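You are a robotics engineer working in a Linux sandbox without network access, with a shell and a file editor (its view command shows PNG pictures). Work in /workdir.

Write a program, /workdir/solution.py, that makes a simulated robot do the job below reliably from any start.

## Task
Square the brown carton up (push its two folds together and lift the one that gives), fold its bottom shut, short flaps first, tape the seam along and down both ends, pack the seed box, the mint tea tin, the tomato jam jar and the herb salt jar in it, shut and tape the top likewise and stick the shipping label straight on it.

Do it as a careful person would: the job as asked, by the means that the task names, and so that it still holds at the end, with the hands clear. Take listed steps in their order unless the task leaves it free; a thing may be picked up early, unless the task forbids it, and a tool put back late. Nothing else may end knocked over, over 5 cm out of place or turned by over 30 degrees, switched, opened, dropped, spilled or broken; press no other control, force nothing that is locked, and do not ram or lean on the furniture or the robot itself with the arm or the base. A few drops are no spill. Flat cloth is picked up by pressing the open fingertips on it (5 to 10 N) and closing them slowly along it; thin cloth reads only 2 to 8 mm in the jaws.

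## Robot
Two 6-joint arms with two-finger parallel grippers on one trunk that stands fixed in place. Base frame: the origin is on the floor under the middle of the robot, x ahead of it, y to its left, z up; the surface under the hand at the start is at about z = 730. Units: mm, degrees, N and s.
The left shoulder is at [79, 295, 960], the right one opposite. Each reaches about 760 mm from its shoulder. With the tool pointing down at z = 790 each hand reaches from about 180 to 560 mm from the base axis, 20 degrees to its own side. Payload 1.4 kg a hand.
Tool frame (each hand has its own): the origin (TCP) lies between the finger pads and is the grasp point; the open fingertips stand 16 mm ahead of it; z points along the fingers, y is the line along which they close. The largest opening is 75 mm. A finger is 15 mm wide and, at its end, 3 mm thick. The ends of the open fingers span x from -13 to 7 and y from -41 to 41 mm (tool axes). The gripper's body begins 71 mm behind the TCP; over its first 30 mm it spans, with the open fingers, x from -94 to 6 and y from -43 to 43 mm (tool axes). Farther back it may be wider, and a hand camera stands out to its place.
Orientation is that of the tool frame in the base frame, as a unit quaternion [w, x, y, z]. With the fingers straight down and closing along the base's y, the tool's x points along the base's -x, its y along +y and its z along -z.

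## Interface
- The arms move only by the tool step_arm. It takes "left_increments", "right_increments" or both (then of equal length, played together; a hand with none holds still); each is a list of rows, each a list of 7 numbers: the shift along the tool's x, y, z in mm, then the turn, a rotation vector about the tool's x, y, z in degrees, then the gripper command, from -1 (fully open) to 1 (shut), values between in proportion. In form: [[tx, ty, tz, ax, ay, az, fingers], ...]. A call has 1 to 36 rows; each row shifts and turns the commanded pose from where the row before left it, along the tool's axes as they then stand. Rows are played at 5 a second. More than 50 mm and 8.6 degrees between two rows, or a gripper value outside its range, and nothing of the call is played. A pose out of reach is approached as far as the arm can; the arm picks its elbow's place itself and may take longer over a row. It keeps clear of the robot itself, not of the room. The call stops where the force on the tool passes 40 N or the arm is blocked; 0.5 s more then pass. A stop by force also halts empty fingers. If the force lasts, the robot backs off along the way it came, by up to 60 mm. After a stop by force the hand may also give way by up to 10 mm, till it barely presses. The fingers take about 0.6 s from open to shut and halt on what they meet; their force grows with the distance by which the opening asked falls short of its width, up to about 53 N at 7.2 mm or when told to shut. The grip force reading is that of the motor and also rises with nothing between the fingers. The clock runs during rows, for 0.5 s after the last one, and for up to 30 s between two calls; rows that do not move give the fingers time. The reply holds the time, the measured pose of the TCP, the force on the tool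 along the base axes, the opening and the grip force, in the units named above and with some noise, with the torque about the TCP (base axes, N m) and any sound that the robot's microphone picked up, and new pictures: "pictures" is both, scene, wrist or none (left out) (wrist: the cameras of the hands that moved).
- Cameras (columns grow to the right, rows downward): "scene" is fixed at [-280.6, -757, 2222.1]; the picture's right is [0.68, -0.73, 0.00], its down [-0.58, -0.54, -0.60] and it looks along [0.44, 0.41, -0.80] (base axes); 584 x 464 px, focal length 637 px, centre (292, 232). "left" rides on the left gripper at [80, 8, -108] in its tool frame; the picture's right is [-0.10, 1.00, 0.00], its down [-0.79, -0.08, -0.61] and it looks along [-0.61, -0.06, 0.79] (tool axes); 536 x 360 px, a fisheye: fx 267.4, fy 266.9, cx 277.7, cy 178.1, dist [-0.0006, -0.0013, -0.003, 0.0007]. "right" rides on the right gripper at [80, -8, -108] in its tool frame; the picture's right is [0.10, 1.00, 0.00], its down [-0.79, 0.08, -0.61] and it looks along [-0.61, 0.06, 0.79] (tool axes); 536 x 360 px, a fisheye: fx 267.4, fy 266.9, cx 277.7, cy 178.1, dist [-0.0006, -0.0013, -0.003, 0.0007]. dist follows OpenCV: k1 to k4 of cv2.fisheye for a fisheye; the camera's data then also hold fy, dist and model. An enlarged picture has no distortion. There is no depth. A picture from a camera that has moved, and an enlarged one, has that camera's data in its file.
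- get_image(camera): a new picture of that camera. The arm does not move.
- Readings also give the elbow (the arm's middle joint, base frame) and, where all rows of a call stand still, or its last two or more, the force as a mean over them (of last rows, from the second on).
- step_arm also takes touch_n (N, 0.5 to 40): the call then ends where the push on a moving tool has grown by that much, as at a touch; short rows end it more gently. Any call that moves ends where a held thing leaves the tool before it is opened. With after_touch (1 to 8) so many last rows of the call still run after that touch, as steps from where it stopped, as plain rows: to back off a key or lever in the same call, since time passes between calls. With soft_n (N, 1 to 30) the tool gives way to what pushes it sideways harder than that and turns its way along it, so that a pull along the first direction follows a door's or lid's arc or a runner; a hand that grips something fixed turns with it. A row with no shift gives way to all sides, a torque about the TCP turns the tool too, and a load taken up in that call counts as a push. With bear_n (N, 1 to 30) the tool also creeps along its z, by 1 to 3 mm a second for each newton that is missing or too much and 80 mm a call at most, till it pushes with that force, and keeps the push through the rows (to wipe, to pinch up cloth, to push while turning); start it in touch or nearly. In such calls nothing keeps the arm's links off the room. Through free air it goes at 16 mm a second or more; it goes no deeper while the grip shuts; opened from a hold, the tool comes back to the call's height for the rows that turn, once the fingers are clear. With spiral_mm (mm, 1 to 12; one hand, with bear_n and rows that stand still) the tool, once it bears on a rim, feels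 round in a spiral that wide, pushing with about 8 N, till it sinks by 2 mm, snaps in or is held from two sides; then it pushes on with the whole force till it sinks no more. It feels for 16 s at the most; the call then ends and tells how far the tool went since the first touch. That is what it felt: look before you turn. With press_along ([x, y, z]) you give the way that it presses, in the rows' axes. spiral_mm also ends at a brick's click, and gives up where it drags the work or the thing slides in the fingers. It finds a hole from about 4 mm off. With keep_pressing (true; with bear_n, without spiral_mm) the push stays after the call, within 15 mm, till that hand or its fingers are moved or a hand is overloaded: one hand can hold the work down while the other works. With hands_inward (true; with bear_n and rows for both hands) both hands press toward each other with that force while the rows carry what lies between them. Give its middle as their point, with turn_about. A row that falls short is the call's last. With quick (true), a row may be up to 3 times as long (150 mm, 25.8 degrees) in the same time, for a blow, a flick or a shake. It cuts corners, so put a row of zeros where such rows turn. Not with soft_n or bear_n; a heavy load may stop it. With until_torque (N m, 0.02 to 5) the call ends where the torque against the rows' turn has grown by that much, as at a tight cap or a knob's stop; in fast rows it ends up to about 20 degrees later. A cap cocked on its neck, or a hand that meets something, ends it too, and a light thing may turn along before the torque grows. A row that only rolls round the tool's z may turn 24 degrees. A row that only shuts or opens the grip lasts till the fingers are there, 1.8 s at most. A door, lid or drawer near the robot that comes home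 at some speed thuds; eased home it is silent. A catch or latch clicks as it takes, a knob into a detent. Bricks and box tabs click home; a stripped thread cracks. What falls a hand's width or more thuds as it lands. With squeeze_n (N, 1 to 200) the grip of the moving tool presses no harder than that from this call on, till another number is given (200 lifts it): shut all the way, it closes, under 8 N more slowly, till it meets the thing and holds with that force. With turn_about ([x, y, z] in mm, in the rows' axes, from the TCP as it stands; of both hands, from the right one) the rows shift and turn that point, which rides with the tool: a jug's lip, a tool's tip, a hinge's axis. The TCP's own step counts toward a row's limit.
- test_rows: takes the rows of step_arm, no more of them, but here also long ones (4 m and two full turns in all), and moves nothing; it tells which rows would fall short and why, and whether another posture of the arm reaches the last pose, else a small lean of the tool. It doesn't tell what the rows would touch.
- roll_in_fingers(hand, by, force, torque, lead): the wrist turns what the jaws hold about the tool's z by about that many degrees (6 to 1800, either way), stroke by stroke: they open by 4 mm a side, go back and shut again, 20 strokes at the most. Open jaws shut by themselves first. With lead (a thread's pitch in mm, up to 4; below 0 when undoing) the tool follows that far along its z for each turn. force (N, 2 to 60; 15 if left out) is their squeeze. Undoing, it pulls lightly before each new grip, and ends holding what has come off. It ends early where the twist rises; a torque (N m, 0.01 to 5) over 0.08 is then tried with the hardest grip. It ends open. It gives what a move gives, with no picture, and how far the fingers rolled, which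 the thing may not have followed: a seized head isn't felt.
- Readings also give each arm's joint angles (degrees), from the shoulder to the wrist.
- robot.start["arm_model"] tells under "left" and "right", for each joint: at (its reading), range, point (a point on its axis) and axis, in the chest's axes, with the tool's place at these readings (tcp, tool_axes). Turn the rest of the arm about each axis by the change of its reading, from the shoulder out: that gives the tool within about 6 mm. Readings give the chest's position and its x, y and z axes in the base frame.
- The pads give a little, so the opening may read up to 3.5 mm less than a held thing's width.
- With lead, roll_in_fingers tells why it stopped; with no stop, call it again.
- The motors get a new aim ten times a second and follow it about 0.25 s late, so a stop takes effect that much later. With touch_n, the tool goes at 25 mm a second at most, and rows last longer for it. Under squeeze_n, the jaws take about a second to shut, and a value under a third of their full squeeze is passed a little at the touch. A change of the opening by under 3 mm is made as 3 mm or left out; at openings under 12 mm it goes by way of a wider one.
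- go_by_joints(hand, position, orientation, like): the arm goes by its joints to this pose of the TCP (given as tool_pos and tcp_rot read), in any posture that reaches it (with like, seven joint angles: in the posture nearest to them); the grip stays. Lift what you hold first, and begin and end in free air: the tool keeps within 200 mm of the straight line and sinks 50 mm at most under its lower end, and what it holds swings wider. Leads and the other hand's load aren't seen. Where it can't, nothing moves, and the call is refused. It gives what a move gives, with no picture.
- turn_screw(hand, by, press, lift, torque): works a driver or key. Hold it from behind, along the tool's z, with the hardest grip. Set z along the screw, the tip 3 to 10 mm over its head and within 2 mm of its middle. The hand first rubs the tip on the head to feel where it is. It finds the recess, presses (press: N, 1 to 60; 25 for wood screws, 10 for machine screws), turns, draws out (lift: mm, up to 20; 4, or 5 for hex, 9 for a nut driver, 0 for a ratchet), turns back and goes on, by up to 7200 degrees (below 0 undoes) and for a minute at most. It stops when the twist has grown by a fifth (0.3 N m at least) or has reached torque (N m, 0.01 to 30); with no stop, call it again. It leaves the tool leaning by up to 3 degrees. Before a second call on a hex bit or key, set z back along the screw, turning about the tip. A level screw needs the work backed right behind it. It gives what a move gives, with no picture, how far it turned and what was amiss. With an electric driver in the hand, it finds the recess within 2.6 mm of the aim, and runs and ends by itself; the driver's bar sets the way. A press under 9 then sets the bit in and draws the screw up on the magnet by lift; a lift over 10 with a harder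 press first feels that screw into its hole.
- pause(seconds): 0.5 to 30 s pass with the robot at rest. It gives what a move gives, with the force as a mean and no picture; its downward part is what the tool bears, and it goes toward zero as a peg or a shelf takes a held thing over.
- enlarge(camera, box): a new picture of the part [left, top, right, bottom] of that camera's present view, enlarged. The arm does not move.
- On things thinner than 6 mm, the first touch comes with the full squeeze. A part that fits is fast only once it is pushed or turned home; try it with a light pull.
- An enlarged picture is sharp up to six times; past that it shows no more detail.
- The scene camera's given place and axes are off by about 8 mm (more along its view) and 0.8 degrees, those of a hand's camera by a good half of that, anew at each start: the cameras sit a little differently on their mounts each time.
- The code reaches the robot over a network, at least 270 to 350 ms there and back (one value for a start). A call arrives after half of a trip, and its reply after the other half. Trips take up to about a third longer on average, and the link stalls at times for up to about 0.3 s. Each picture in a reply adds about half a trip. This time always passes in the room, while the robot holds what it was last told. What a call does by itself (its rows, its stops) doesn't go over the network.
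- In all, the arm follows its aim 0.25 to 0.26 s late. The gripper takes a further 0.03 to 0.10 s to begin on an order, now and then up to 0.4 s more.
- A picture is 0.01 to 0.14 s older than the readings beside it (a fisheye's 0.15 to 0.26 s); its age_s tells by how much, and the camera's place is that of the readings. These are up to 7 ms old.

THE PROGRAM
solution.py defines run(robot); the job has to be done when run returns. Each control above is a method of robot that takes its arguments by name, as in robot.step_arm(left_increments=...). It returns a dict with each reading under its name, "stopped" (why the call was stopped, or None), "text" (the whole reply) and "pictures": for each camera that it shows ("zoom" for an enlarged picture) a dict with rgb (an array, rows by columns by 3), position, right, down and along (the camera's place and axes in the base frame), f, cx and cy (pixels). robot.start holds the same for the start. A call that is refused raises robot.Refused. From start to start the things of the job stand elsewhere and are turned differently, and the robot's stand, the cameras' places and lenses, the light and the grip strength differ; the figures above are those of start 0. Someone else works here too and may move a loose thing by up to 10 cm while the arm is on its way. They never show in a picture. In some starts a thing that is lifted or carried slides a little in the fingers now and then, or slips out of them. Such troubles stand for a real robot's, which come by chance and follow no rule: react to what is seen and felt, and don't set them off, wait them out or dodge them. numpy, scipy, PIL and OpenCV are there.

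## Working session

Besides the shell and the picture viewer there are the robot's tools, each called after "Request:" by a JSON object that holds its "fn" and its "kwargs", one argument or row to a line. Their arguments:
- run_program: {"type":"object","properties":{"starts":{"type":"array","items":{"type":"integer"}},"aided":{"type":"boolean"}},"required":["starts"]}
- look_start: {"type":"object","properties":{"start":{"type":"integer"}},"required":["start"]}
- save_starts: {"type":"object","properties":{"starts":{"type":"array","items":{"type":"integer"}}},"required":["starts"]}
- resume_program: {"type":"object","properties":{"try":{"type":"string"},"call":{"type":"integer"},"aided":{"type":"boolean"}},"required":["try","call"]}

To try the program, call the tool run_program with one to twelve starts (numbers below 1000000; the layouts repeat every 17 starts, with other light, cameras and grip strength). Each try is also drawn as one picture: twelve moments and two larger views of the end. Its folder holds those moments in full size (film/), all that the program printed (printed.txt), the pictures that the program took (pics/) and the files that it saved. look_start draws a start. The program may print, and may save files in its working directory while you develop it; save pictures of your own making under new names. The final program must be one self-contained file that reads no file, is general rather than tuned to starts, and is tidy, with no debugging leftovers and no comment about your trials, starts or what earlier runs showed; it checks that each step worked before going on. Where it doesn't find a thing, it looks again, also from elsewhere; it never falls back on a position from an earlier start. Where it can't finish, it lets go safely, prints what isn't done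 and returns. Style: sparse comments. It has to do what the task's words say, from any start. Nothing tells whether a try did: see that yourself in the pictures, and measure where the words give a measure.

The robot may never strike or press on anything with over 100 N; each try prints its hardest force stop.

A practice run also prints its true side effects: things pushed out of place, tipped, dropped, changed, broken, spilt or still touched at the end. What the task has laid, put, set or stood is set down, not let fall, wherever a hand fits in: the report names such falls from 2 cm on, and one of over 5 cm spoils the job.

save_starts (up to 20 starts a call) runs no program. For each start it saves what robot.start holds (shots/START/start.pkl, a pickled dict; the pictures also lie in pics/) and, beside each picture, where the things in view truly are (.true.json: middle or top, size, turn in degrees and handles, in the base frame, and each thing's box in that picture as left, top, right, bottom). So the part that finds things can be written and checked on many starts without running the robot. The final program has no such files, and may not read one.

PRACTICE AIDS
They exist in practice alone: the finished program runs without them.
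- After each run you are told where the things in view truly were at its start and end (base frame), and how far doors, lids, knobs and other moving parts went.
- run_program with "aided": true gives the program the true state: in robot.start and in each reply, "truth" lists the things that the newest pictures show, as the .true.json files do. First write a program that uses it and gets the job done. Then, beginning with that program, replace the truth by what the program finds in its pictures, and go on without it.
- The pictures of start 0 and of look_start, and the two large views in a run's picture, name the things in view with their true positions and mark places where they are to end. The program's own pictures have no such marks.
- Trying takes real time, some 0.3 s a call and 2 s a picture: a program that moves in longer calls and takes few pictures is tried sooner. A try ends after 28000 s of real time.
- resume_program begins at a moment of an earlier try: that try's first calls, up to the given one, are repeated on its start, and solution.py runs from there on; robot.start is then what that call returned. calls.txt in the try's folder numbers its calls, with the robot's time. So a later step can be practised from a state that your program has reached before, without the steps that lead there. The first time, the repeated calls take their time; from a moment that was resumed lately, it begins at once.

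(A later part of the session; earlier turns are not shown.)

```bash
cd /workdir; cat src/a_geom.py; cat /tmp/x1.py | tail -80
```

```text
"""Build a carton, pack it, seal it and label it. Units: mm, degrees, N."""
import itertools
from collections import namedtuple
from contextlib import suppress
from functools import cached_property, partial

import cv2
import numpy as np
from scipy.optimize import least_squares

X, Y, Z = np.eye(3)
TABLE = 730.0


class Trouble(Exception):
    """A step did not work."""


class Slipped(Trouble):
    """The held thing left the fingers."""


# ---------------------------------------------------------------- geometry

def vec(*a):
    return np.array(a, float)


def unit(v):
    v = np.asarray(v, float)
    return v / np.maximum(np.linalg.norm(v, axis=-1, keepdims=True), 1e-9)


def cos(deg):
    return np.cos(np.radians(deg))


def sin(deg):
    return np.sin(np.radians(deg))


def wrap(deg, period=360):
    return (deg + period / 2) % period - period / 2


def spin(v):
    return cv2.Rodrigues(np.radians(np.asarray(v, float)))[0]


def rot(axis, deg):
    return spin(np.asarray(axis) * float(deg))


def rotvec(R):
    return np.degrees(cv2.Rodrigues(np.ascontiguousarray(R))[0].ravel())


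def axes(z, x):
    z = unit(z)
    x = unit(x - z * (z @ x))
    return np.column_stack([x, np.cross(z, x), z])


def pose(p=(0, 0, 0), R=None):
    T = np.eye(4)
    T[:3, 3] = p
    if R is not None:
        T[:3, :3] = R
    return T


def frame(x, y, yaw, z=TABLE):
    return pose((x, y, z), rot(Z, yaw))


def planar(T):
    return vec(T[0, 3], T[1, 3], np.degrees(np.arctan2(T[1, 0], T[0, 0])))


def inv(T):
    return pose(-T[:3, :3].T @ T[:3, 3], T[:3, :3].T)


def apply(T, p):
    return np.asarray(p, float) @ T[:3, :3].T + T[:3, 3]


def shifted(T, d):
    return pose(T[:3, 3] + d, T[:3, :3])


def blend(A, B, t):
    return pose(A[:3, 3] + t * (B[:3, 3] - A[:3, 3]), A[:3, :3] @ spin(t * rotvec(A[:3, :3].T @ B[:3, :3])))


def gap(A, B):
    return np.linalg.norm(A[:3, 3] - B[:3, 3]), np.linalg.norm(rotvec(A[:3, :3].T @ B[:3, :3]))


def pointing(azimuth, tilt, roll=0):
    """Tool axes: tilted from straight down towards the azimuth, with the camera underneath at roll 0."""
    return rot(Z, azimuth) @ rot(Y, 180 - tilt) @ rot(Z, roll)


DOWN = pointing(0, 0)


class Part:
    """A convex prism: a counter-clockwise outline in the xy plane of T, from z0 to z1."""

    def __init__(self, outline, z0, z1, colour, T=None):
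        self.outline, self.z0, self.z1, self.colour = np.asarray(outline, float), z0, z1, colour
        self.T = pose() if T is None else T

    def moved(self, T):
        return Part(self.outline, self.z0, self.z1, self.colour, T @ self.T)

    def corners(self):
        return apply(self.T, [(x, y, z) for z in (self.z0, self.z1) for x, y in self.outline])

    @cached_property
    def planes(self):
        along = unit(np.roll(self.outline, -1, 0) - self.outline)
        out = np.c_[along[:, 1], -along[:, 0]]
        normals = np.vstack([np.c_[out, np.zeros(len(out))], -Z, Z]) @ self.T[:3, :3].T
        return normals, np.r_[(out * self.outline).sum(1), -self.z0, self.z1] + normals @ self.T[:3, 3]

    def distance(self, points):
        normals, offsets = self.planes
        d = points @ normals.T - offsets
        side, end = d[:, :-2].max(1), d[:, -2:].max(1)
        return np.where((side > 0) & (end > 0), np.hypot(side, end), np.maximum(side, end))

    def blocks(self, eye, points):
        """Which of the segments from the eye to the points pass through the part."""
        normals, offsets = self.planes
        slope = (points - eye) @ normals.T
        t = (offsets - normals @ eye) / np.where(abs(slope) < 1e-9, 1e-9, slope)
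        enter = np.where(slope < 0, t, 0).max(1)
        return enter < np.where(slope >= 0, t, 1).min(1).clip(max=1)


def block(xs, ys, zs, colour=None, T=None):
    (x0, x1), (y0, y1) = sorted(xs), sorted(ys)
    return Part([(x0, y0), (x1, y0), (x1, y1), (x0, y1)], *sorted(zs), colour, T)


def cylinder(radius, zs, colour, centre=(0, 0)):
    a = np.arange(0, 360, 15)
    return Part(np.c_[cos(a), sin(a)] * radius * 1.005 + centre, *zs, colour)


def placed(parts, T):
    return [p.moved(T) for p in parts]


def corners_of(parts):
    return np.vstack([p.corners() for p in parts])


def grid(xs, ys, zs=(TABLE,)):
    return np.array(list(itertools.product(xs, ys, zs)), float)


def quat(R):
    v=np.radians(rotvec(R)); a=np.linalg.norm(v); return [float(np.cos(a/2)),*(np.sin(a/2)*v/max(a,1e-9)).tolist()]
def run(robot):
    j=Job(robot); j.things={}
    def anchor(h,T):
        a=j.arms[h]; t=j.reply['clock']; r0=a.read
        j.take(robot.go_by_joints(hand=h,position=T[:3,3].tolist(),orientation=quat(T[:3,:3]),like=j.reply[h+'_joint angles'])); a.cmd=T
        print('anchor dt%.1f'%(j.reply['clock']-t),'moved',np.round(gap(r0,a.read),1),'off',np.round(gap(T,a.read),1))
    def probe(h,tag):
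        a=j.arms[h]; a.slack=np.zeros(6)
        for q in ((10,10,90,50,80,20),(-12,-12,100,75,90,0)): j.travel(h,a.true(vec(*q)),hold=4)
        print(tag,I(a.read[:3,3]-a.cmd[:3,3]),rotvec(a.read[:3,:3]@a.cmd[:3,:3].T))
    j.park('right'); probe('left','base')
    for _ in range(3): anchor('left',j.left.read)
    print([l for l in j.reply['text'].splitlines() if not l.startswith(('left_','right_','chest'))])
    probe('left','after read anchors')
    anchor('left',j.left.cmd@pose((5,5,5),rot(X,2))); anchor('left',j.left.cmd); probe('left','after cmd anchors')
    rng=np.random.default_rng(1); out=[]
    for h in SIDE:
        a=j.arms[h]; n=0
        while n<55:
            p=rng.uniform((170,-350,740),(330,350,900)); b=bearing_of(h,p)
            T=pose(p,pointing(b+rng.uniform(-60,60),rng.uniform(-10,60),rng.uniform(-100,100))); q,m=a.solve(T); B=a.balls(q)
            c=clearance(B,BODY); U=shifted(T,(40,0,60))
            if m<4 or not -22<c<25 or spacing(B,j.arms[OTHER[h]].balls_now())<50 or a.solve(U)[1]<2: continue
            n+=1; rows=[]; P=a.cmd
            for G in (U,T): S=inv(P)@G; rows.append([*S[:3,3].tolist(),*rotvec(S[:3,:3]).tolist(),0.]); P=G
            try: t=robot.test_rows(**{h+'_increments':rows})['text']
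            except Exception as e: t=str(e)
            out.append((h,T,t))
    print(out[0][2][-300:]); pickle.dump(out,open('body.pkl','wb'))
```

```bash
cd /workdir; cat src/j_tape.py; cat src/k_job.py
```

```text
# ---------------------------------------------------------------- tape

GUN_WEIGHT, GUN_CENTRE, HANDLE = 4.5, vec(10, 0, 29), vec(0, 22, 34)


def gun_grip(tilt):
    """The grip for moving the gun about on the table, with the camera towards the handle's end."""
    return pose((-70, -17, 27), pointing(0, tilt))


def gun_reach(grip_of, options, *frames):
    return Reach('right', lambda _, o: [shifted(G @ grip_of(o), up * Z) for G in frames for up in (0, 80)], options, 50)


class Taping(Building):
    def gun_frame(self):
        return frame(*self.known['gun'].place) @ self.known['gun'].parts[0].T

    def take_gun(self, grip):
        """Grip the gun where it lies; False if it is not where it was taken to be."""
        G = self.gun_frame()
        self.travel('right', shifted(G @ grip, 85 * Z), 60, hold=2)
        self.find_again('gun', self.glance(corners_of(self.things['gun']), ['right']), 'right')
        if max(np.divide(gap(G, self.gun_frame()), (20, 10))) > 1:
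            return False
        G = self.gun_frame()
        self.move(right=[shifted(G @ grip, 40 * Z), G @ grip], mm=15, hold=2)
        self.jaws('right', 45, 35, 27, 20, 10, 0, squeeze_n=200)
        del self.things['gun']
        self.grip = grip
        self.right.load, self.right.carried = [(GUN_WEIGHT * Z, apply(inv(grip), GUN_CENTRE))], balls_at(inv(grip), GUN_BALLS)
        self.check_handle()
        return True

    def check_handle(self):
        self.check_grip('right', abs(self.grip[:3, 1]) @ HANDLE)

    def put_gun(self, G, opening):
        T = G @ self.grip
        self.move(right=shifted(T, 12 * Z), mm=15, hold=1)
        self.move(right=T, mm=5, hold=1)
        self.check_handle()
        self.right.release()
        self.move(right=T, hold=1)
        self.jaws('right', opening)
        return T

    def lay_gun(self, place):
        T = self.put_gun(frame(*place), 55)
        self.note('gun', Seen(GUN, vec(*place), 1))
        self.move(right=shifted(T, 85 * Z), mm=18)

    def roll_gun(self):
        """Set a fallen gun down so far rolled that it tips a quarter turn towards its proper side."""
        G, parts = self.gun_frame(), self.obstacles('gun') + [UNDER]
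        down = np.round(-G[2, :3])
        P = resting(GUN, rot(X, -102) @ rot(Z, -21) if down[2] else rot(X, -42 * down[1]))[0].T
        holds = [pose((-60, -17, 28), axes(down, s * X) @ rot(Y, t)) for t in (0, 15, -15) for s in (1, -1)]
        holds = [grip for grip in holds if clearance(balls_at(grip, hand_balls(40)), GUN[1:]) > 3]
        picks = [(self.ease(gun_reach(lambda g: g, [grip], G), None, parts)[0], grip) for grip in holds]
        middle, best = apply(frame(*self.gun_home), 0 * Z), (-np.inf,)
        for place in grid(middle[0] + np.arange(-40, 81, 40), middle[1] + np.arange(-40, 81, 40), range(0, 360, 20)):
            F = frame(*place) @ P
            balls = balls_at(F, GUN_BALLS)
            room = min((clearance(balls, parts[:-1]) - 45) / 3, (balls[:, 0].min() - self.edge - 25) / 3)
            for easy, grip in picks:
                if min(room, easy) > best[0]:
                    way = lambda *_: [F @ grip, shifted(F @ grip, 60 * Z), F @ grip @ pose(-70 * Z)]
                    best = max(best, (min(room, easy, self.ease(Reach('right', way, opening=70), None, parts, best[0])[0]), F, grip), key=lambda b: b[0])
        _, F, grip = best
        if self.take_gun(grip):
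            self.rise('right', by=60, mm=12)
            self.travel('right', shifted(F @ grip, 60 * Z), speed=0.7)
            T = self.put_gun(F, 70)
            self.move(right=[T @ pose(-70 * Z), shifted(T @ pose(-70 * Z), 60 * Z)], mm=8)
            self.look_for_gun(apply(F, GUN_CENTRE))

    def look_for_gun(self, place):
        self.things['gun'] = placed([cylinder(160, (0, 110), None)], frame(*place[:2], 0))
        spots = around(place, 150, 50) + 20 * Z
        self.seek('gun', self.look('right', spots, 3, (300, 420)) + [self.overview(spots)], True)

    def shift_gun(self, place):
        G, goal = frame(*self.known['gun'].place), frame(*place)
        grip = gun_grip(self.ease(gun_reach(gun_grip, (0, 12, 24, 34), G, goal), None, self.obstacles('gun'))[1])
        if self.take_gun(grip):
            self.gun_rest = place
            self.move(right=shifted(self.right.now(), 15 * Z), mm=8)
            self.lay_gun(place)

    def ready_place(self):
        """Where the gun has to lie to be taken with the camera towards its roller, as taping needs."""
        here, parts, best = self.known['gun'].place, self.obstacles('gun'), (-np.inf, None)
        G = frame(*here)
        places = [planar(shifted(G @ frame(-20, 0, wrap(yaw - here[2]), 0) @ pose(20 * X), (dx, dy, 0)))
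                  for dx, dy, yaw in grid(range(-150, 91, 30), range(-60, 121, 30), range(0, 81, 8))]
        for place in [here] + sorted(places, key=lambda p: distance(p, here)):
            cost, F = distance(place, here) / 80 + 3 * (place is not here), frame(*place)
            least = min(AMPLE, clearance(balls_at(F, GUN_BALLS), parts) / 3, (place[0] - self.edge - 75) / 3, (place[1] - self.gun_home[1] + 45) / 3)
            for reach in (gun_reach(lambda _: GUN_GRIP, [0], F), gun_reach(gun_grip, (0, 12, 24, 34), F))[:1 + (place is not here)]:
                if least - cost > best[0]:
                    least = min(least, self.ease(reach, None, parts, best[0] + cost)[0])
            best = max(best, (least - cost, place), key=lambda b: b[0])
        return best[1]

    def with_gun(self, action):
        """Repeat the action until it reports success, picking the gun up again if it falls."""
        for _ in range(12):
            if 'gun' not in self.things and not len(self.right.carried):
                place = apply(self.right.now() @ inv(self.grip), GUN_CENTRE)
                self.jaws('right', 60, hold=1)
                self.rise('right', by=max(TABLE + 170 - self.tip('right')[2], 20))
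                self.look_for_gun(place)
            if self.attempt(action if self.known['gun'].parts is GUN or len(self.right.carried) else self.roll_gun):
                return
        raise Trouble('the tape gun could not be handled')

    def fetch_gun(self):
        if not len(self.right.carried):
            place = self.ready_place()
            if distance(place, self.known['gun'].place) > 1:
                return self.shift_gun(place)
            if not self.take_gun(GUN_GRIP):
                return False
            self.gun_rest = self.known['gun'].place
            self.move(right=shifted(self.right.now(), 50 * Z), mm=12)
        if self.grip is not GUN_GRIP:
            return not self.return_gun()
        self.travel('right', roller_at(self.crease_frame(), -185, -35, 115), hold=3, speed=0.7)
        self.check_handle()
        return True

    def return_gun(self):
        if len(self.right.carried):
            self.travel('right', shifted(frame(*self.gun_rest) @ self.grip, 50 * Z), speed=0.7)
            self.lay_gun(self.gun_rest)
        return True

    def gun_back_home(self):
        self.return_gun()
        off = np.subtract(self.known['gun'].place, self.gun_home)
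        if np.linalg.norm(off[:2]) < 20 and abs(wrap(off[2])) < 10:
            return True
        self.shift_gun(self.gun_home)
        self.find_again('gun', self.glance(corners_of(self.things['gun']), ['right']), 'right')

    def hearing(self, sound):
        return any(sound in s for s in self.heard)

    def lay_tape(self):
        """One strip, up the right end, along the seam and down the left end; True if it ran through uncut."""
        C = self.crease_frame()
        tilt, way = self.option(BRIDGING, C), self.option(PINNING, C)
        roller = lambda y, z, slope, along=0, down=0: roller_at(C, y, z, slope, (along, -down), self.grip)
        reached = lambda: apply(inv(C), self.tip('right', apply(inv(self.grip), ROLLER)))[1:] - (0, CARD)
        self.travel('left', bridge(C, 75, tilt), 75)
        self.move(left=[bridge(C, 45, tilt), bridge(C, 22, tilt, 3)], mm=8)
        self.move(left=[bridge(C, 10, tilt, 10), bridge(C, 0, tilt, 21)], mm=6, hold=2, openings={'left': (70, 64, 58, 52, 46, 40)})
        self.move(right=roller(-150, -60, 120), mm=15, deg=4, hold=1)
        self.move(right=[roller(-130.5, -60, 120), roller(-130.5, -60, 120, 6)], mm=5, hold=2)
        self.heard = []
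        self.move(right=[roller(-130.5, -30, 118, 5), roller(-130.5, -14, 115, 3)], mm=8, deg=4, hold=1)
        self.move(right=[roller(*k) for k in ((-129, 2, 112, 2), (-120, 11, 106, 2, 1), (-108, 12, 98, 2, 5))], mm=4, deg=4, hold=1)
        self.move(right=[roller(y, 12, 85, 0, 9) for y in (-90, -60, -30)], mm=7, deg=3, hold=2)
        self.move(left=[bridge(C, 0, tilt), bridge(C, 45, tilt)], mm=12)
        self.move(left=corner_pin(C, 40, way), openings={'left': [0]})
        self.move(left=[corner_pin(C, 8, way), corner_pin(C, -2, way)], mm=8, hold=2)
        self.move(left=corner_pin(C, self.tip('left')[2] - C[2, 3] - CARD - 2, way, 11), mm=8, hold=1)
        self.move(right=[roller(35, 12, 70, 0, 8), roller(90, 11, 42, 0, 6)], mm=10, deg=4, hold=2)
        lag, level = reached() - (90, 0)
        for y in range(122, 160, 7):
            self.move(right=roller(y - lag, min(level, 12) + 3, 39, 0, 4), mm=6, hold=2)
            if reached()[1] < level - 5:
                break
        self.move(right=[roller(max(reached()[0], 132), -12, 39), roller(130, -14, 39, -4, 1)], mm=5, hold=2)
        self.move(right=roller(130, -45, 39, -5, 1), mm=5)
        whole, self.heard = self.hearing('rip') and not self.hearing('snap'), []
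        self.move(right=roller(130, -58, 39, -5, 1), mm=5, hold=2)
        for slope in (54, 60, 66):
            self.move(right=roller(130, -58, slope, -5, 1), mm=5, deg=4, hold=2)
            if self.hearing('snap') or not whole:
                break
        self.move(right=[roller(162, -50, slope), roller(162, 40, 75)], mm=15, deg=4)
        self.move(right=roller(-190, 45, 110), left=[corner_pin(C, 30, way), corner_pin(C, 70, way)])
        return whole

    def tape(self):
        for _ in range(3):
            self.settle(TAPING)
            self.park('left')
            self.with_gun(self.fetch_gun)
            whole = self.attempt(self.lay_tape)
            self.park('left')
            self.with_gun(self.return_gun)
            self.locate_standing(self.box, SHUT, TENT)
            if whole and min(self.box[4], self.box[6]) > 80:
                return
        raise Trouble('the tape does not hold')


# ---------------------------------------------------------------- the label, and the whole job

LABEL_ARC = ((18, 55), (9, 35), (3, 15), (0, 2))


def label_pin(F, up, azimuth, force=0):
    return touch(F, (42, 0, up), pointing(azimuth, 20), vec(7, 0, 16), (0, 0, -force))


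class Job(Taping):
    def __init__(self, robot):
        super().__init__(robot)
        self.packed = {}

    def get_ready(self):
        self.survey()
        self.box, self.gun_home = np.r_[self.known['carton'].place, 2], self.known['gun'].place
        self.clear_room()

    def take_label(self, tilt):
        """Pinch the label's free end and lift it off the feeder; True if it has left the feeder."""
        for _ in range(3):
            old = self.known['label']
            self.travel('left', label_pinch(frame(*old.place, TABLE + 75), tilt, -60, 60), 30, hold=2)
            views = [self.view('left')]
            found = fit(at(LABEL), old.place, views, (15, 15, 12), (18, 8, 3), 6, 'dark')
            if found.quality > 0.5 and found.points > 20 and distance(found.values, old.place) < 25:
                break
            self.seek('label', self.look('left', around(old.place, 140, 35) + 75 * Z, 2))
        F = frame(*found.values, TABLE + 75)
        self.move(left=label_pinch(F, tilt, -35, 5), hold=1)
        self.move(left=label_pinch(F, tilt), mm=8, hold=2)
        self.jaws('left', 0, hold=4, squeeze_n=200)
        self.move(left=label_pinch(F, tilt, 0, 40), mm=5)
        self.move(left=label_pinch(F, tilt, 0, 125), mm=10, hold=1)
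        bed = apply(F, grid((10, 25, 40), (-20, 0, 20), [0]))
        return not np.nan_to_num(share(self.glance(bed, ()), 'dark', bed), nan=1).mean() < 0.15

    def lay_label(self, P, tilt):
        azimuth = self.option(Reach('right', lambda _, a: [label_pin(P, 50, a), label_pin(P, 0, a, 8)], (120, 90, 150, 60)), None)
        self.move(left=label_pinch(P, tilt, 18, 100), hold=3)
        self.move(left=[label_pinch(P, tilt, *k) for k in LABEL_ARC], mm=4, hold=2)
        self.travel('right', label_pin(P, 50, azimuth), 0)
        self.move(right=[label_pin(P, 0, azimuth), label_pin(P, 0, azimuth, 10)], mm=8, hold=1)
        self.move(left=label_pinch(P, tilt, 0, 7), hold=3, openings={'left': [10]})
        self.move(left=label_pinch(P, tilt, -25, 8), mm=4, hold=1)
        self.move(left=label_pinch(P, tilt, -45, 40), mm=8)
        self.move(right=label_pin(P, 70, azimuth), mm=12)
        self.park('right')
        self.move(left=label_press(P, -48, 25), openings={'left': [50]})
        for x in (-48, -20, 10, 45):
            self.move(left=[label_press(P, x, 12), label_press(P, x, 0), label_press(P, x, 0, 8), label_press(P, x, 0), label_press(P, x, 12)], mm=6)
        self.rise('left')

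    def stick_label(self):
        self.settle(LABELLING, leeway=1)
        side, tilt = self.option(SEATING, self.crease_frame())
        if not any(self.attempt(self.take_label, tilt) for _ in range(3)):
            raise Trouble('the label does not come off its feeder')
        P = label_seat(self.crease_frame(), side)
        self.attempt(self.lay_label, P, tilt)
        self.park(*SIDE, clear_of=corners_of(self.things['carton']))
        face = lambda v: placed(LABEL, frame(*v, P[2, 3] - 75))
        views = self.glance(corners_of(face(planar(P)))) + self.look('left', corners_of(face(planar(P))))
        found = fit(face, planar(P), views, (15, 15, 12), (18, 8, 3), 6, 'card tape')
        if found.quality < 0.4 or abs(wrap(found.values[2] - planar(P)[2])) > 10:
            raise Trouble('the label does not lie straight')

    def let_go(self):
        for action in (self.return_gun, partial(self.park, 'left'), partial(self.park, 'right')):
            with suppress(Trouble):
                self.attempt(action)

    def steps(self):
        return [
            ('find the things and make room', self.get_ready),
            ('square the carton up', self.square_up),
            ('stand it bottom up', self.stand_up),
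            ('fold the bottom shut', self.fold_shut),
            ('tape the bottom', self.tape),
            ('turn the carton upright', self.turn_over),
            ('pack the items', self.fill),
            ('fold the top shut', self.fold_shut),
            ('tape the top', self.tape),
            ('put the tape gun back', partial(self.with_gun, self.gun_back_home)),
            ('stick the label on', self.stick_label),
        ]


def run(robot):
    job = Job(robot)
    steps = job.steps()
    try:
        while steps:
            steps[0][1]()
            del steps[0]
    except Exception as trouble:
        print(f'Stopped: {trouble}. Not done: {", ".join(what for what, _ in steps)}.')
    job.let_go()
```

```bash
cd /workdir; cat src/i_carton.py; cat src/d_shapes.py
```

```text
# ---------------------------------------------------------------- the carton

class Building(Handling):
    def both(self, aim, steps, **options):
        self.move(**{h: [aim(h, *step) for step in steps] for h in SIDE}, **options)

    def approach(self, aims, opening=0):
        for h in ('right', 'left'):
            self.travel(h, aims[h], opening)

    def attempt(self, action, *arguments):
        """After a mishap in the action, open the empty hands and draw them back and up."""
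        try:
            return action(*arguments)
        except Trouble as trouble:
            print(f'Mishap: {trouble}')
        if self.width('right') < 10:
            self.right.release()
        low = [h for h in SIDE if self.tip(h)[2] < TABLE + (self.top or ON_FLAPS) + 110]
        self.move(hold=3, openings={h: [max(arm.opening, 24)] for h, arm in self.arms.items() if not len(arm.carried)}, **{h: self.arms[h].now() for h in low})
        for h in low:
            with suppress(Trouble):
                self.move(mm=15, **{h: [self.arms[h].now() @ pose(-20 * Z), shifted(self.arms[h].now() @ pose(-45 * Z), 50 * Z)]})

    def drag_flat(self, goal):
        """Drag the flat carton with both fingertips pressed on it."""
        C, D = frame(*self.box[:3]), frame(*goal)
        tilt = {r.hand: self.option(r, blend(C, D, 0.5)) for r in SLIDING}
        way = {h: unit((tip_on_flat(D, h).T - tip_on_flat(C, h).T)[:2, 3]) for h in SIDE}
        aim = lambda h, t, force, drag, up: tip_on_flat(blend(C, D, t), h, force, drag * way[h], up, tilt[h])
        self.approach({h: aim(h, 0, 0, 0, 70) for h in SIDE})
        self.both(aim, [(0, 0, 0, 15)])
        self.both(aim, [(0, 0, 0, 0), (0, 9, 0, 0)], mm=6, hold=2)
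        self.both(aim, [(t, 9, 4, 0) for t in (0, 0.25, 0.5, 0.75, 1)], mm=7, hold=2)
        self.both(aim, [(1, 0, 0, 0), (1, 0, 0, 60)], mm=10)

    def slide_flat(self):
        for _ in range(4):
            goal = self.place_for(SQUARING, LYING, self.box, self.obstacles('carton'))
            if distance(goal, self.box) < 8:
                return
            self.attempt(self.drag_flat, goal)
            self.locate_lying(goal, 2)

    def open_up(self, push):
        """Push the folds together, lift the left one till the carton gives, and bend it over till it stays square."""
        C = frame(*self.box[:3])
        left, right = (lambda *a, h=h: tip_at_fold(C, h, *a) for h in SIDE)
        folds = lambda h, *k: tips_at_folds(C, *k)[h == 'right']
        self.approach({'left': left(124, 75, 8), 'right': right(-283, 75, 8)})
        self.move(left=left(124, 8, 8), right=right(-283, 8, 8), hold=2)
        self.move(left=[left(124, 0, 8), left(124, 0, 8, (0, -6))], right=[right(-283, 0, 8), right(-283, 0, 8, (0, -12))], mm=5, hold=2)
        self.move(left=left(104, 0, 8, (-4, -4)), mm=5, hold=2)
        self.move(left=left(106, 0, 12, (-12, 0)), right=right(-283, 0, 8, (7, -12)), mm=5, hold=2)
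        self.move(left=[left(106, 20, 18, (-10, 0.5)), left(104, 45, 33, (-10, 0))], mm=5, deg=3, hold=1)
        span = lambda: np.linalg.norm(self.tip('left') - self.tip('right'))
        flat = span()
        for force in range(32, 57, 4):
            self.move(left=left(104, 45, 33, (-force, -0.11 * force)), right=right(-283, 0, 8, (0.7 * force, -12)), mm=6, hold=3)
            if self.force('left') @ C[:3, 1] > push or span() < flat - 24:
                break
        self.both(folds, OPENING[:-1], mm=6, deg=3, hold=2)
        if span() < 368:
            self.both(folds, OPENING[-1:] + OVERFOLD, mm=8, deg=3)
            self.rest(12)
            self.both(folds, UNFOLD, mm=8, deg=3)
            self.move(left=left(150, 120, 36), right=right(-230, 200, 10))
        else:
            self.both(folds, OPENING[2::-1], mm=8, deg=3)
            self.move(left=[left(106, 4, 15), left(126, 4, 15), left(126, 75, 15)], right=[right(-283, 2, 8), right(-290, 4, 8), right(-290, 75, 8)], mm=10)

    def square_up(self):
        for push in (29, 32, 32, 34, 34):
            self.slide_flat()
            self.attempt(self.open_up, push)
            if self.locate_lying(planar(frame(*self.box[:3]) @ SQUARED), 90, 2, hands=['right'])[3] > 70:
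                return
        raise Trouble('the carton does not stay square')

    def raise_tube(self, place):
        """Lift the tube by its upper bottom flap and stand it on its top flaps."""
        start, end = frame(*self.box[:3]), frame(*place)
        whole = lambda _, slant: TAKING_UP.aims(start, slant) + [raising_grip(start, end, *k, slant) for k in RAISING[4:] + LOWERING]
        slant = self.option(TAKING_UP._replace(aims=whole), None)
        grip = lambda *k, back=0: raising_grip(start, end, *k, slant, back)
        self.park('right')
        self.travel('left', raising_entry(start, slant, 75), 75)
        self.jaws('left', 75, hold=0, squeeze_n=200)
        self.move(left=raising_entry(start, slant), mm=15, hold=2)
        self.move(left=grip(*RAISING[0]), mm=7, hold=3, openings={'left': (60, 45, 30, 15, 0)})
        self.check_pinch('left')
        self.move(left=[grip(*k) for k in RAISING[1:-1]], mm=18, hold=1)
        self.move(left=grip(*RAISING[-1]), mm=8, hold=2)
        self.jaws('left', 24)
        self.move(left=[grip(*k) for k in LOWERING], mm=10, hold=1)
        self.jaws('left', 45)
        self.move(left=grip(90, 1, 80, 20, back=65), mm=15)

    def stand_up(self):
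        for _ in range(4):
            if self.box[3] < 65:
                self.square_up()
            place = self.place_for(STANDING_UP, ON_FLAPS, self.box, self.obstacles('carton'), np.inf)
            self.attempt(self.raise_tube, place)
            self.locate((ON_FLAPS, np.r_[place, 88, OPEN]), (LYING, self.box), (LYING, np.r_[self.box[:3], 2]), hands=['left'])
            if self.top == ON_FLAPS:
                return
        raise Trouble('the carton does not stand')

    def check_pinch(self, *hands):
        if min(map(self.width, hands)) < 1.2:
            raise Trouble('the fingers missed the flap')

    def true_up(self, most):
        """Pull the standing tube square by its long flaps."""
        C, square = self.crease_frame(), self.box[3]
        tilt = {h: self.option(TRUING[h], C) for h in SIDE}
        pinch = lambda h, angle, up=0: truing_pinch(C, h, angle, tilt[h], up, -2)
        self.approach({h: pinch(h, square, 45) for h in SIDE}, 44)
        self.both(pinch, [(square,)], mm=15, hold=1)
        self.play({h: [arm.cmd] * 5 for h, arm in self.arms.items()}, {h: (20, 0) for h in SIDE}, squeeze_n=200)
        self.check_pinch(*SIDE)
        self.both(pinch, [(a,) for a in np.linspace(square, most if square < 90 else 88, 4)], mm=5, hold=5)
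        self.both(pinch, [(92,)], mm=5, hold=1)
        self.both(pinch, [(92,)] * 3 + [(92, 45)], mm=15, openings={h: [40] for h in SIDE})

    def spread_flaps(self):
        """Bend the long flaps a little outwards, so that they leave room for the hand and for the short flaps."""
        C = self.crease_frame()
        tilt = {h: self.option(SPREADING[h], C) for h in SIDE}
        aim = lambda h, *k: spread(C, h, tilt[h], *k)
        self.approach({h: aim(h, 52, 50) for h in SIDE})
        self.both(aim, [(52,)], mm=15)
        self.both(aim, [(76,), (91, 0, 3)], mm=6, hold=4)
        self.both(aim, [(62,), (62, 50)], mm=12)

    def fold_short(self):
        C, most = self.crease_frame(), 115 if self.top == ON_FLAPS else 105
        turn = {h: self.option(SHORT_FLAPS[h], C) for h in SIDE}
        push = lambda h, angle, force: short_push(C, h, angle, turn[h], force)
        self.approach({h: shifted(push(h, -20, 0).T, 35 * Z) for h in SIDE}, 40)
        self.both(push, [(-18, 0)], mm=15, hold=1)
        self.both(push, [(0, 0), (15, 2), (30, 3), (45, 3), (60, 3), (75, 3), (90, 3), (most, 3)], mm=10, hold=2)
        self.both(push, [(80, 0), (50, 0), (25, 0)], mm=12)
        self.rise(*SIDE, by=40)

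    def fold_long(self):
        """The left hand folds the back flap, then the front flap; the right hand holds down what lies beneath."""
        C = self.crease_frame()
        tilt, azimuth = {s: self.option(PINCHING[s], C) for s in PINCHING}, self.option(IRONING, C)
        back, front = (lambda angle, *k, s=s: long_pinch(C, s, angle, tilt[s], *k) for s in (1, -1))
        press = lambda *k: back_press(C, azimuth, *k)
        if self.box[6] < 25:
            self.travel('right', iron(C, 110), 0)
            self.travel('left', back(-4, 55), 44)
            self.move(left=back(-4), right=iron(C, 55), mm=15, hold=1)
            self.jaws('left', 20, 0, squeeze_n=200)
            self.check_pinch('left')
            self.move(left=back(0), right=iron(C, -8), mm=10, hold=2)
            self.move(left=[back(a) for a in (10, 20, 30, 45)], mm=8, deg=5, hold=1)
            self.move(right=[iron(C, 40), iron(C, 85)], mm=15)
            self.move(left=[back(a) for a in (55, 65, 78)], right=[iron(C, 85), press(70), press(50)], mm=15, deg=5, hold=1)
            self.move(right=press(14, 3), mm=8, hold=2)
            self.jaws('left', 14)
            self.move(left=back(78, 50), mm=15)
            self.move(right=press(CARD + 3, 9), left=[back(78, 58, 15), back(40, 60, 10), front(0, 60)], openings={'left': [44]}, deg=7.5)
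        else:
            self.travel('right', press(85), 0)
            self.move(right=[press(45), press(14, 3), press(CARD + 3, 9)], mm=8)
            self.travel('left', front(0, 60), 44)
        self.move(left=front(0), mm=15, hold=2)
        self.jaws('left', 20, 0, squeeze_n=200)
        self.check_pinch('left')
        self.move(left=[front(a) for a in (10, 20, 30, 40)], mm=8, deg=4, hold=2)
        self.move(right=[press(20), press(90)], mm=12)
        self.move(left=[front(a) for a in (52, 65, 80)], mm=8, deg=5, hold=4)
        self.move(left=front(49), deg=5, hold=3, openings={'left': (0, 0, 0, 0, 0, 22)})
        self.move(left=front(49, 55), mm=15)

    def fold_shut(self):
        pulls = [104, 112, 120, 128] if self.top == ON_FLAPS else []
        for _ in range(10):
            square, front, left, back, right = self.box[3:]
            if min(front, back) > 33:
                return
            if min(left, right) > 40 and square > 83:
                self.settle(FOLDING, leeway=3)
                self.attempt(self.fold_long)
                self.locate_standing(self.box, TENT, HALF, BEGUN, hands=['right'])
            elif pulls and not 87.5 < square < 95:
                self.settle(STANDING_UP, leeway=2)
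                self.attempt(self.true_up, pulls.pop(0))
                self.locate_standing(self.box, OPEN, BEGUN, hands=['right'])
            else:
                self.settle(FOLDING, leeway=2)
                self.attempt(self.fold_short)
                self.locate_standing(self.box, BEGUN, OPEN, hands=['left'])
        raise Trouble('the flaps do not stay folded')

    def hold_sides(self, C, x, z, turns):
        aim = lambda h, *k: side_grip(C, h, x, z, turns[h], *k)
        self.approach({h: aim(h, 32) for h in SIDE})
        self.both(aim, [(0,)], mm=10, hold=1)
        self.both(aim, [(0, 11)], mm=10, hold=2)

    def carry(self, goal):
        """Move the standing carton between two fingertips."""
        C, D = self.crease_frame(), frame(*goal, TABLE + self.top)
        first, last = ({h: self.option(CARRYING[h], F) for h in SIDE} for F in (C, D))
        lift = 0 if self.packed else 10
        aim = lambda h, t, up, *k: side_grip(blend(C, D, t), h, 0, up - 34, first[h] + t * (last[h] - first[h]), *k)
        self.hold_sides(C, 0, -34, first)
        self.both(aim, [(t, lift, 0, 11) for t in (0, 0.33, 0.67, 1)] + [(1, 0, 0, 11)], mm=10, deg=5, hold=2)
        self.both(aim, [(1, 0, 0), (1, 5, 32)], mm=10)

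    def settle(self, task, leeway=0):
        """Bring the standing carton to a place that suits the task."""
        for _ in range(3):
            goal = self.place_for(task, self.top, self.box, self.obstacles('carton', *['gun'] * (task is TAPING)), ENOUGH - leeway)
            if distance(goal, self.box) < 8:
                return
            self.attempt(self.carry, goal)
            self.locate_standing(goal)

    def swing_round(self):
        """Quarter turns: lifted off centre between two fingertips, the carton swings round by its weight."""
        first = int(self.top == ON_WALL)
        C = frame(*self.box[:3], TABLE + ON_FLAPS) @ pose(-6.5 * first * X)
        turns = {h: self.option(TURNING[h], C) for h in SIDE}
        aim = lambda h, x, z, *k: side_grip(C, h, x, z, turns[h], *k)
        self.hold_sides(C, *PIVOTS[first][0], turns)
        for path, then in list(zip(PIVOTS, ([(*PIVOTS[1][0], 20), (*PIVOTS[1][0], 0)], [(0, -20, 45)])))[first:]:
            self.both(aim, [(*path[0], 0, 11)], mm=10, hold=2)
            self.both(aim, [(*p, 0, 11) for p in path[1:-1]], mm=10, hold=3)
            self.both(aim, [(*path[-1], 0, 11)], mm=10, hold=2)
            self.both(aim, [(*path[-1], 0), (*path[-1], 22)] + then, mm=10, hold=1)

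    def turn_over(self):
        for _ in range(4):
            if self.top == ON_FLAPS:
                self.settle(TURNING_OVER)
            self.attempt(self.swing_round)
            place = np.r_[self.box[:3], 90]
            self.locate((ON_BOTTOM, np.r_[place, OPEN]), (ON_WALL, place), (ON_FLAPS, np.r_[place, SHUT]), hands=['right'])
            if self.top == ON_BOTTOM:
                return
        raise Trouble('the carton does not turn over')

    def fill(self):
        self.settle(OPENING_OUT, leeway=2)
        self.attempt(self.spread_flaps)
        self.locate_standing(self.box, (-4, 0, -4, 0))
        self.settle(PACKING)
        self.pack()
        for name in self.packed:
            del self.things[name]
        self.locate_standing(self.box, hands=['right'])


# ---------------------------------------------------------------- the things

CARD, FLAP = 3.5, 80.0
WIDE, LONG, HIGH = 80.0, 115.0, 50.5  # half of the carton's inner sizes
OPEN, BEGUN, HALF, TENT, SHUT = (0, 0, -3, 0), (0, 58, -3, 58), (0, 87, 50, 87), (47, 87, 50, 87), (90, 90, 90, 90)


def carton(square=90, upper=(0, 0, 0, 0), lower=(0, 0, 0, 0)):
    """The carton about its middle, open along z. Its flaps (front, left, back, right) are folded in by the angles."""
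    across, parts = WIDE * vec(sin(square), -cos(square), 0), []
    sides = ((-across, 180), (LONG * Y, square), (across, 0), (-LONG * Y, 180 + square))
    for k, (middle, facing) in enumerate(sides):
        S, half, height = pose(middle, rot(Z, facing)), (LONG, WIDE)[k % 2], HIGH - CARD * (k % 2)
        parts.append(block((0, CARD), (-half, half), (-height, height), 'card', S))
        for s, angle in ((1, upper[k]), (-1, lower[k])):
            parts.append(block((0, CARD), (3 - half, half - 3), (0, s * FLAP), 'card', S @ pose(s * height * Z, rot(Y, -s * angle))))
    return parts


def lying(square, far_flaps=0):
    """The carton on a long wall, about the middle of that wall, open towards the robot."""
    return placed(carton(square, lower=[far_flaps] * 4), pose((0, -WIDE * cos(square), CARD + WIDE * sin(square)), rot(Y, -90)))


# How the carton stands, named by the height of its upper creases.
LYING, ON_WALL, ON_FLAPS, ON_BOTTOM = 0, 2 * WIDE, 2 * HIGH + FLAP, 2 * HIGH + CARD


def carton_at(stance, v):
    """The carton at (x, y, yaw, square and, if it stands on end, the upper flaps' angles)."""
    if stance in (LYING, ON_WALL):
        return placed(lying(v[3], 90 * (stance == ON_WALL)), frame(*v[:3]))
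    return placed(carton(v[3], v[4:], [90 * (stance == ON_BOTTOM)] * 4), frame(*v[:3], TABLE + stance - HIGH))


def at(parts):
    """The shape of parts that stand on the table at (x, y, yaw)."""
    return lambda v: placed(parts, frame(*v[:3]))


def jar(radius, height, colour):
    return [cylinder(radius - 1, (0, height - 12), colour), cylinder(radius, (height - 12, height), 'gold')]


def resting(parts, R):
    """The parts turned by R and set on the table about their middle."""
    corners = corners_of(parts) @ R.T
    low, high = corners.min(0), corners.max(0)
    return placed(parts, pose(-vec(*(low + high)[:2] / 2, low[2]), R))


FLAT = lying(2)
SEED, TIN, JAM, SALT = 'seed box', 'mint tea tin', 'tomato jam jar', 'herb salt jar'
ITEMS = {
    SEED: [block((-24, 24), (-37.5, 37.5), (0, 30), 'yellow')],
    SALT: jar(23, 58, 'green'),
    JAM: jar(26, 62, 'red'),
    TIN: [block((-26, 26), (-26, 26), (0, 52), 'blue'), block((-27, 27), (-27, 27), (52, 64), 'blue')],
}
FALLEN = {SEED: [rot(Y, 90), rot(X, 90)], TIN: [rot(X, 90)], SALT: [rot(X, 90), rot(X, 180)], JAM: [rot(X, 90), rot(X, 180)]}

# The tape gun on its side, x from the handle to the roller.
GUN = [block((-153, -34), (-28, -6), (11, 45), 'red'), cylinder(53, (5, 53), 'tape', (35, 9)), cylinder(12, (4, 54), 'dark', (141.5, -49))]
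GUN_BALLS = np.vstack([beads((-140, -17, 28), (-30, -17, 28), 18), beads((75, -35, 29), (135, -42, 29), 24),
                       [(35 + 28 * cos(a), 9 + 28 * sin(a), 29, 27) for a in range(0, 360, 45)]])
ROLLER = vec(141.5, -49, 29)
FALLEN['gun'] = [rot(X, 180), rot(X, -90) @ rot(Z, -21), rot(X, 90) @ rot(Z, 6.4)]

# The label on its feeder, x pointing away from the edge that stands free.
LABEL = [block((-57, 57), (-38, 38), (74.7, 75), 'white')]
FEEDER = [block((-26, 83), (-58, 58), (0, 74), 'dark')]


def beyond(edge):
    """The instruction card that leans at the back of the table, and the room behind the table."""
    return [block((0, 200), (-470, 60), (0, 310), T=pose((edge + 420, 0, TABLE), rot(Y, 28))), block((edge + 560, 1500), (-1000, 1000), (TABLE, 1500))]
```

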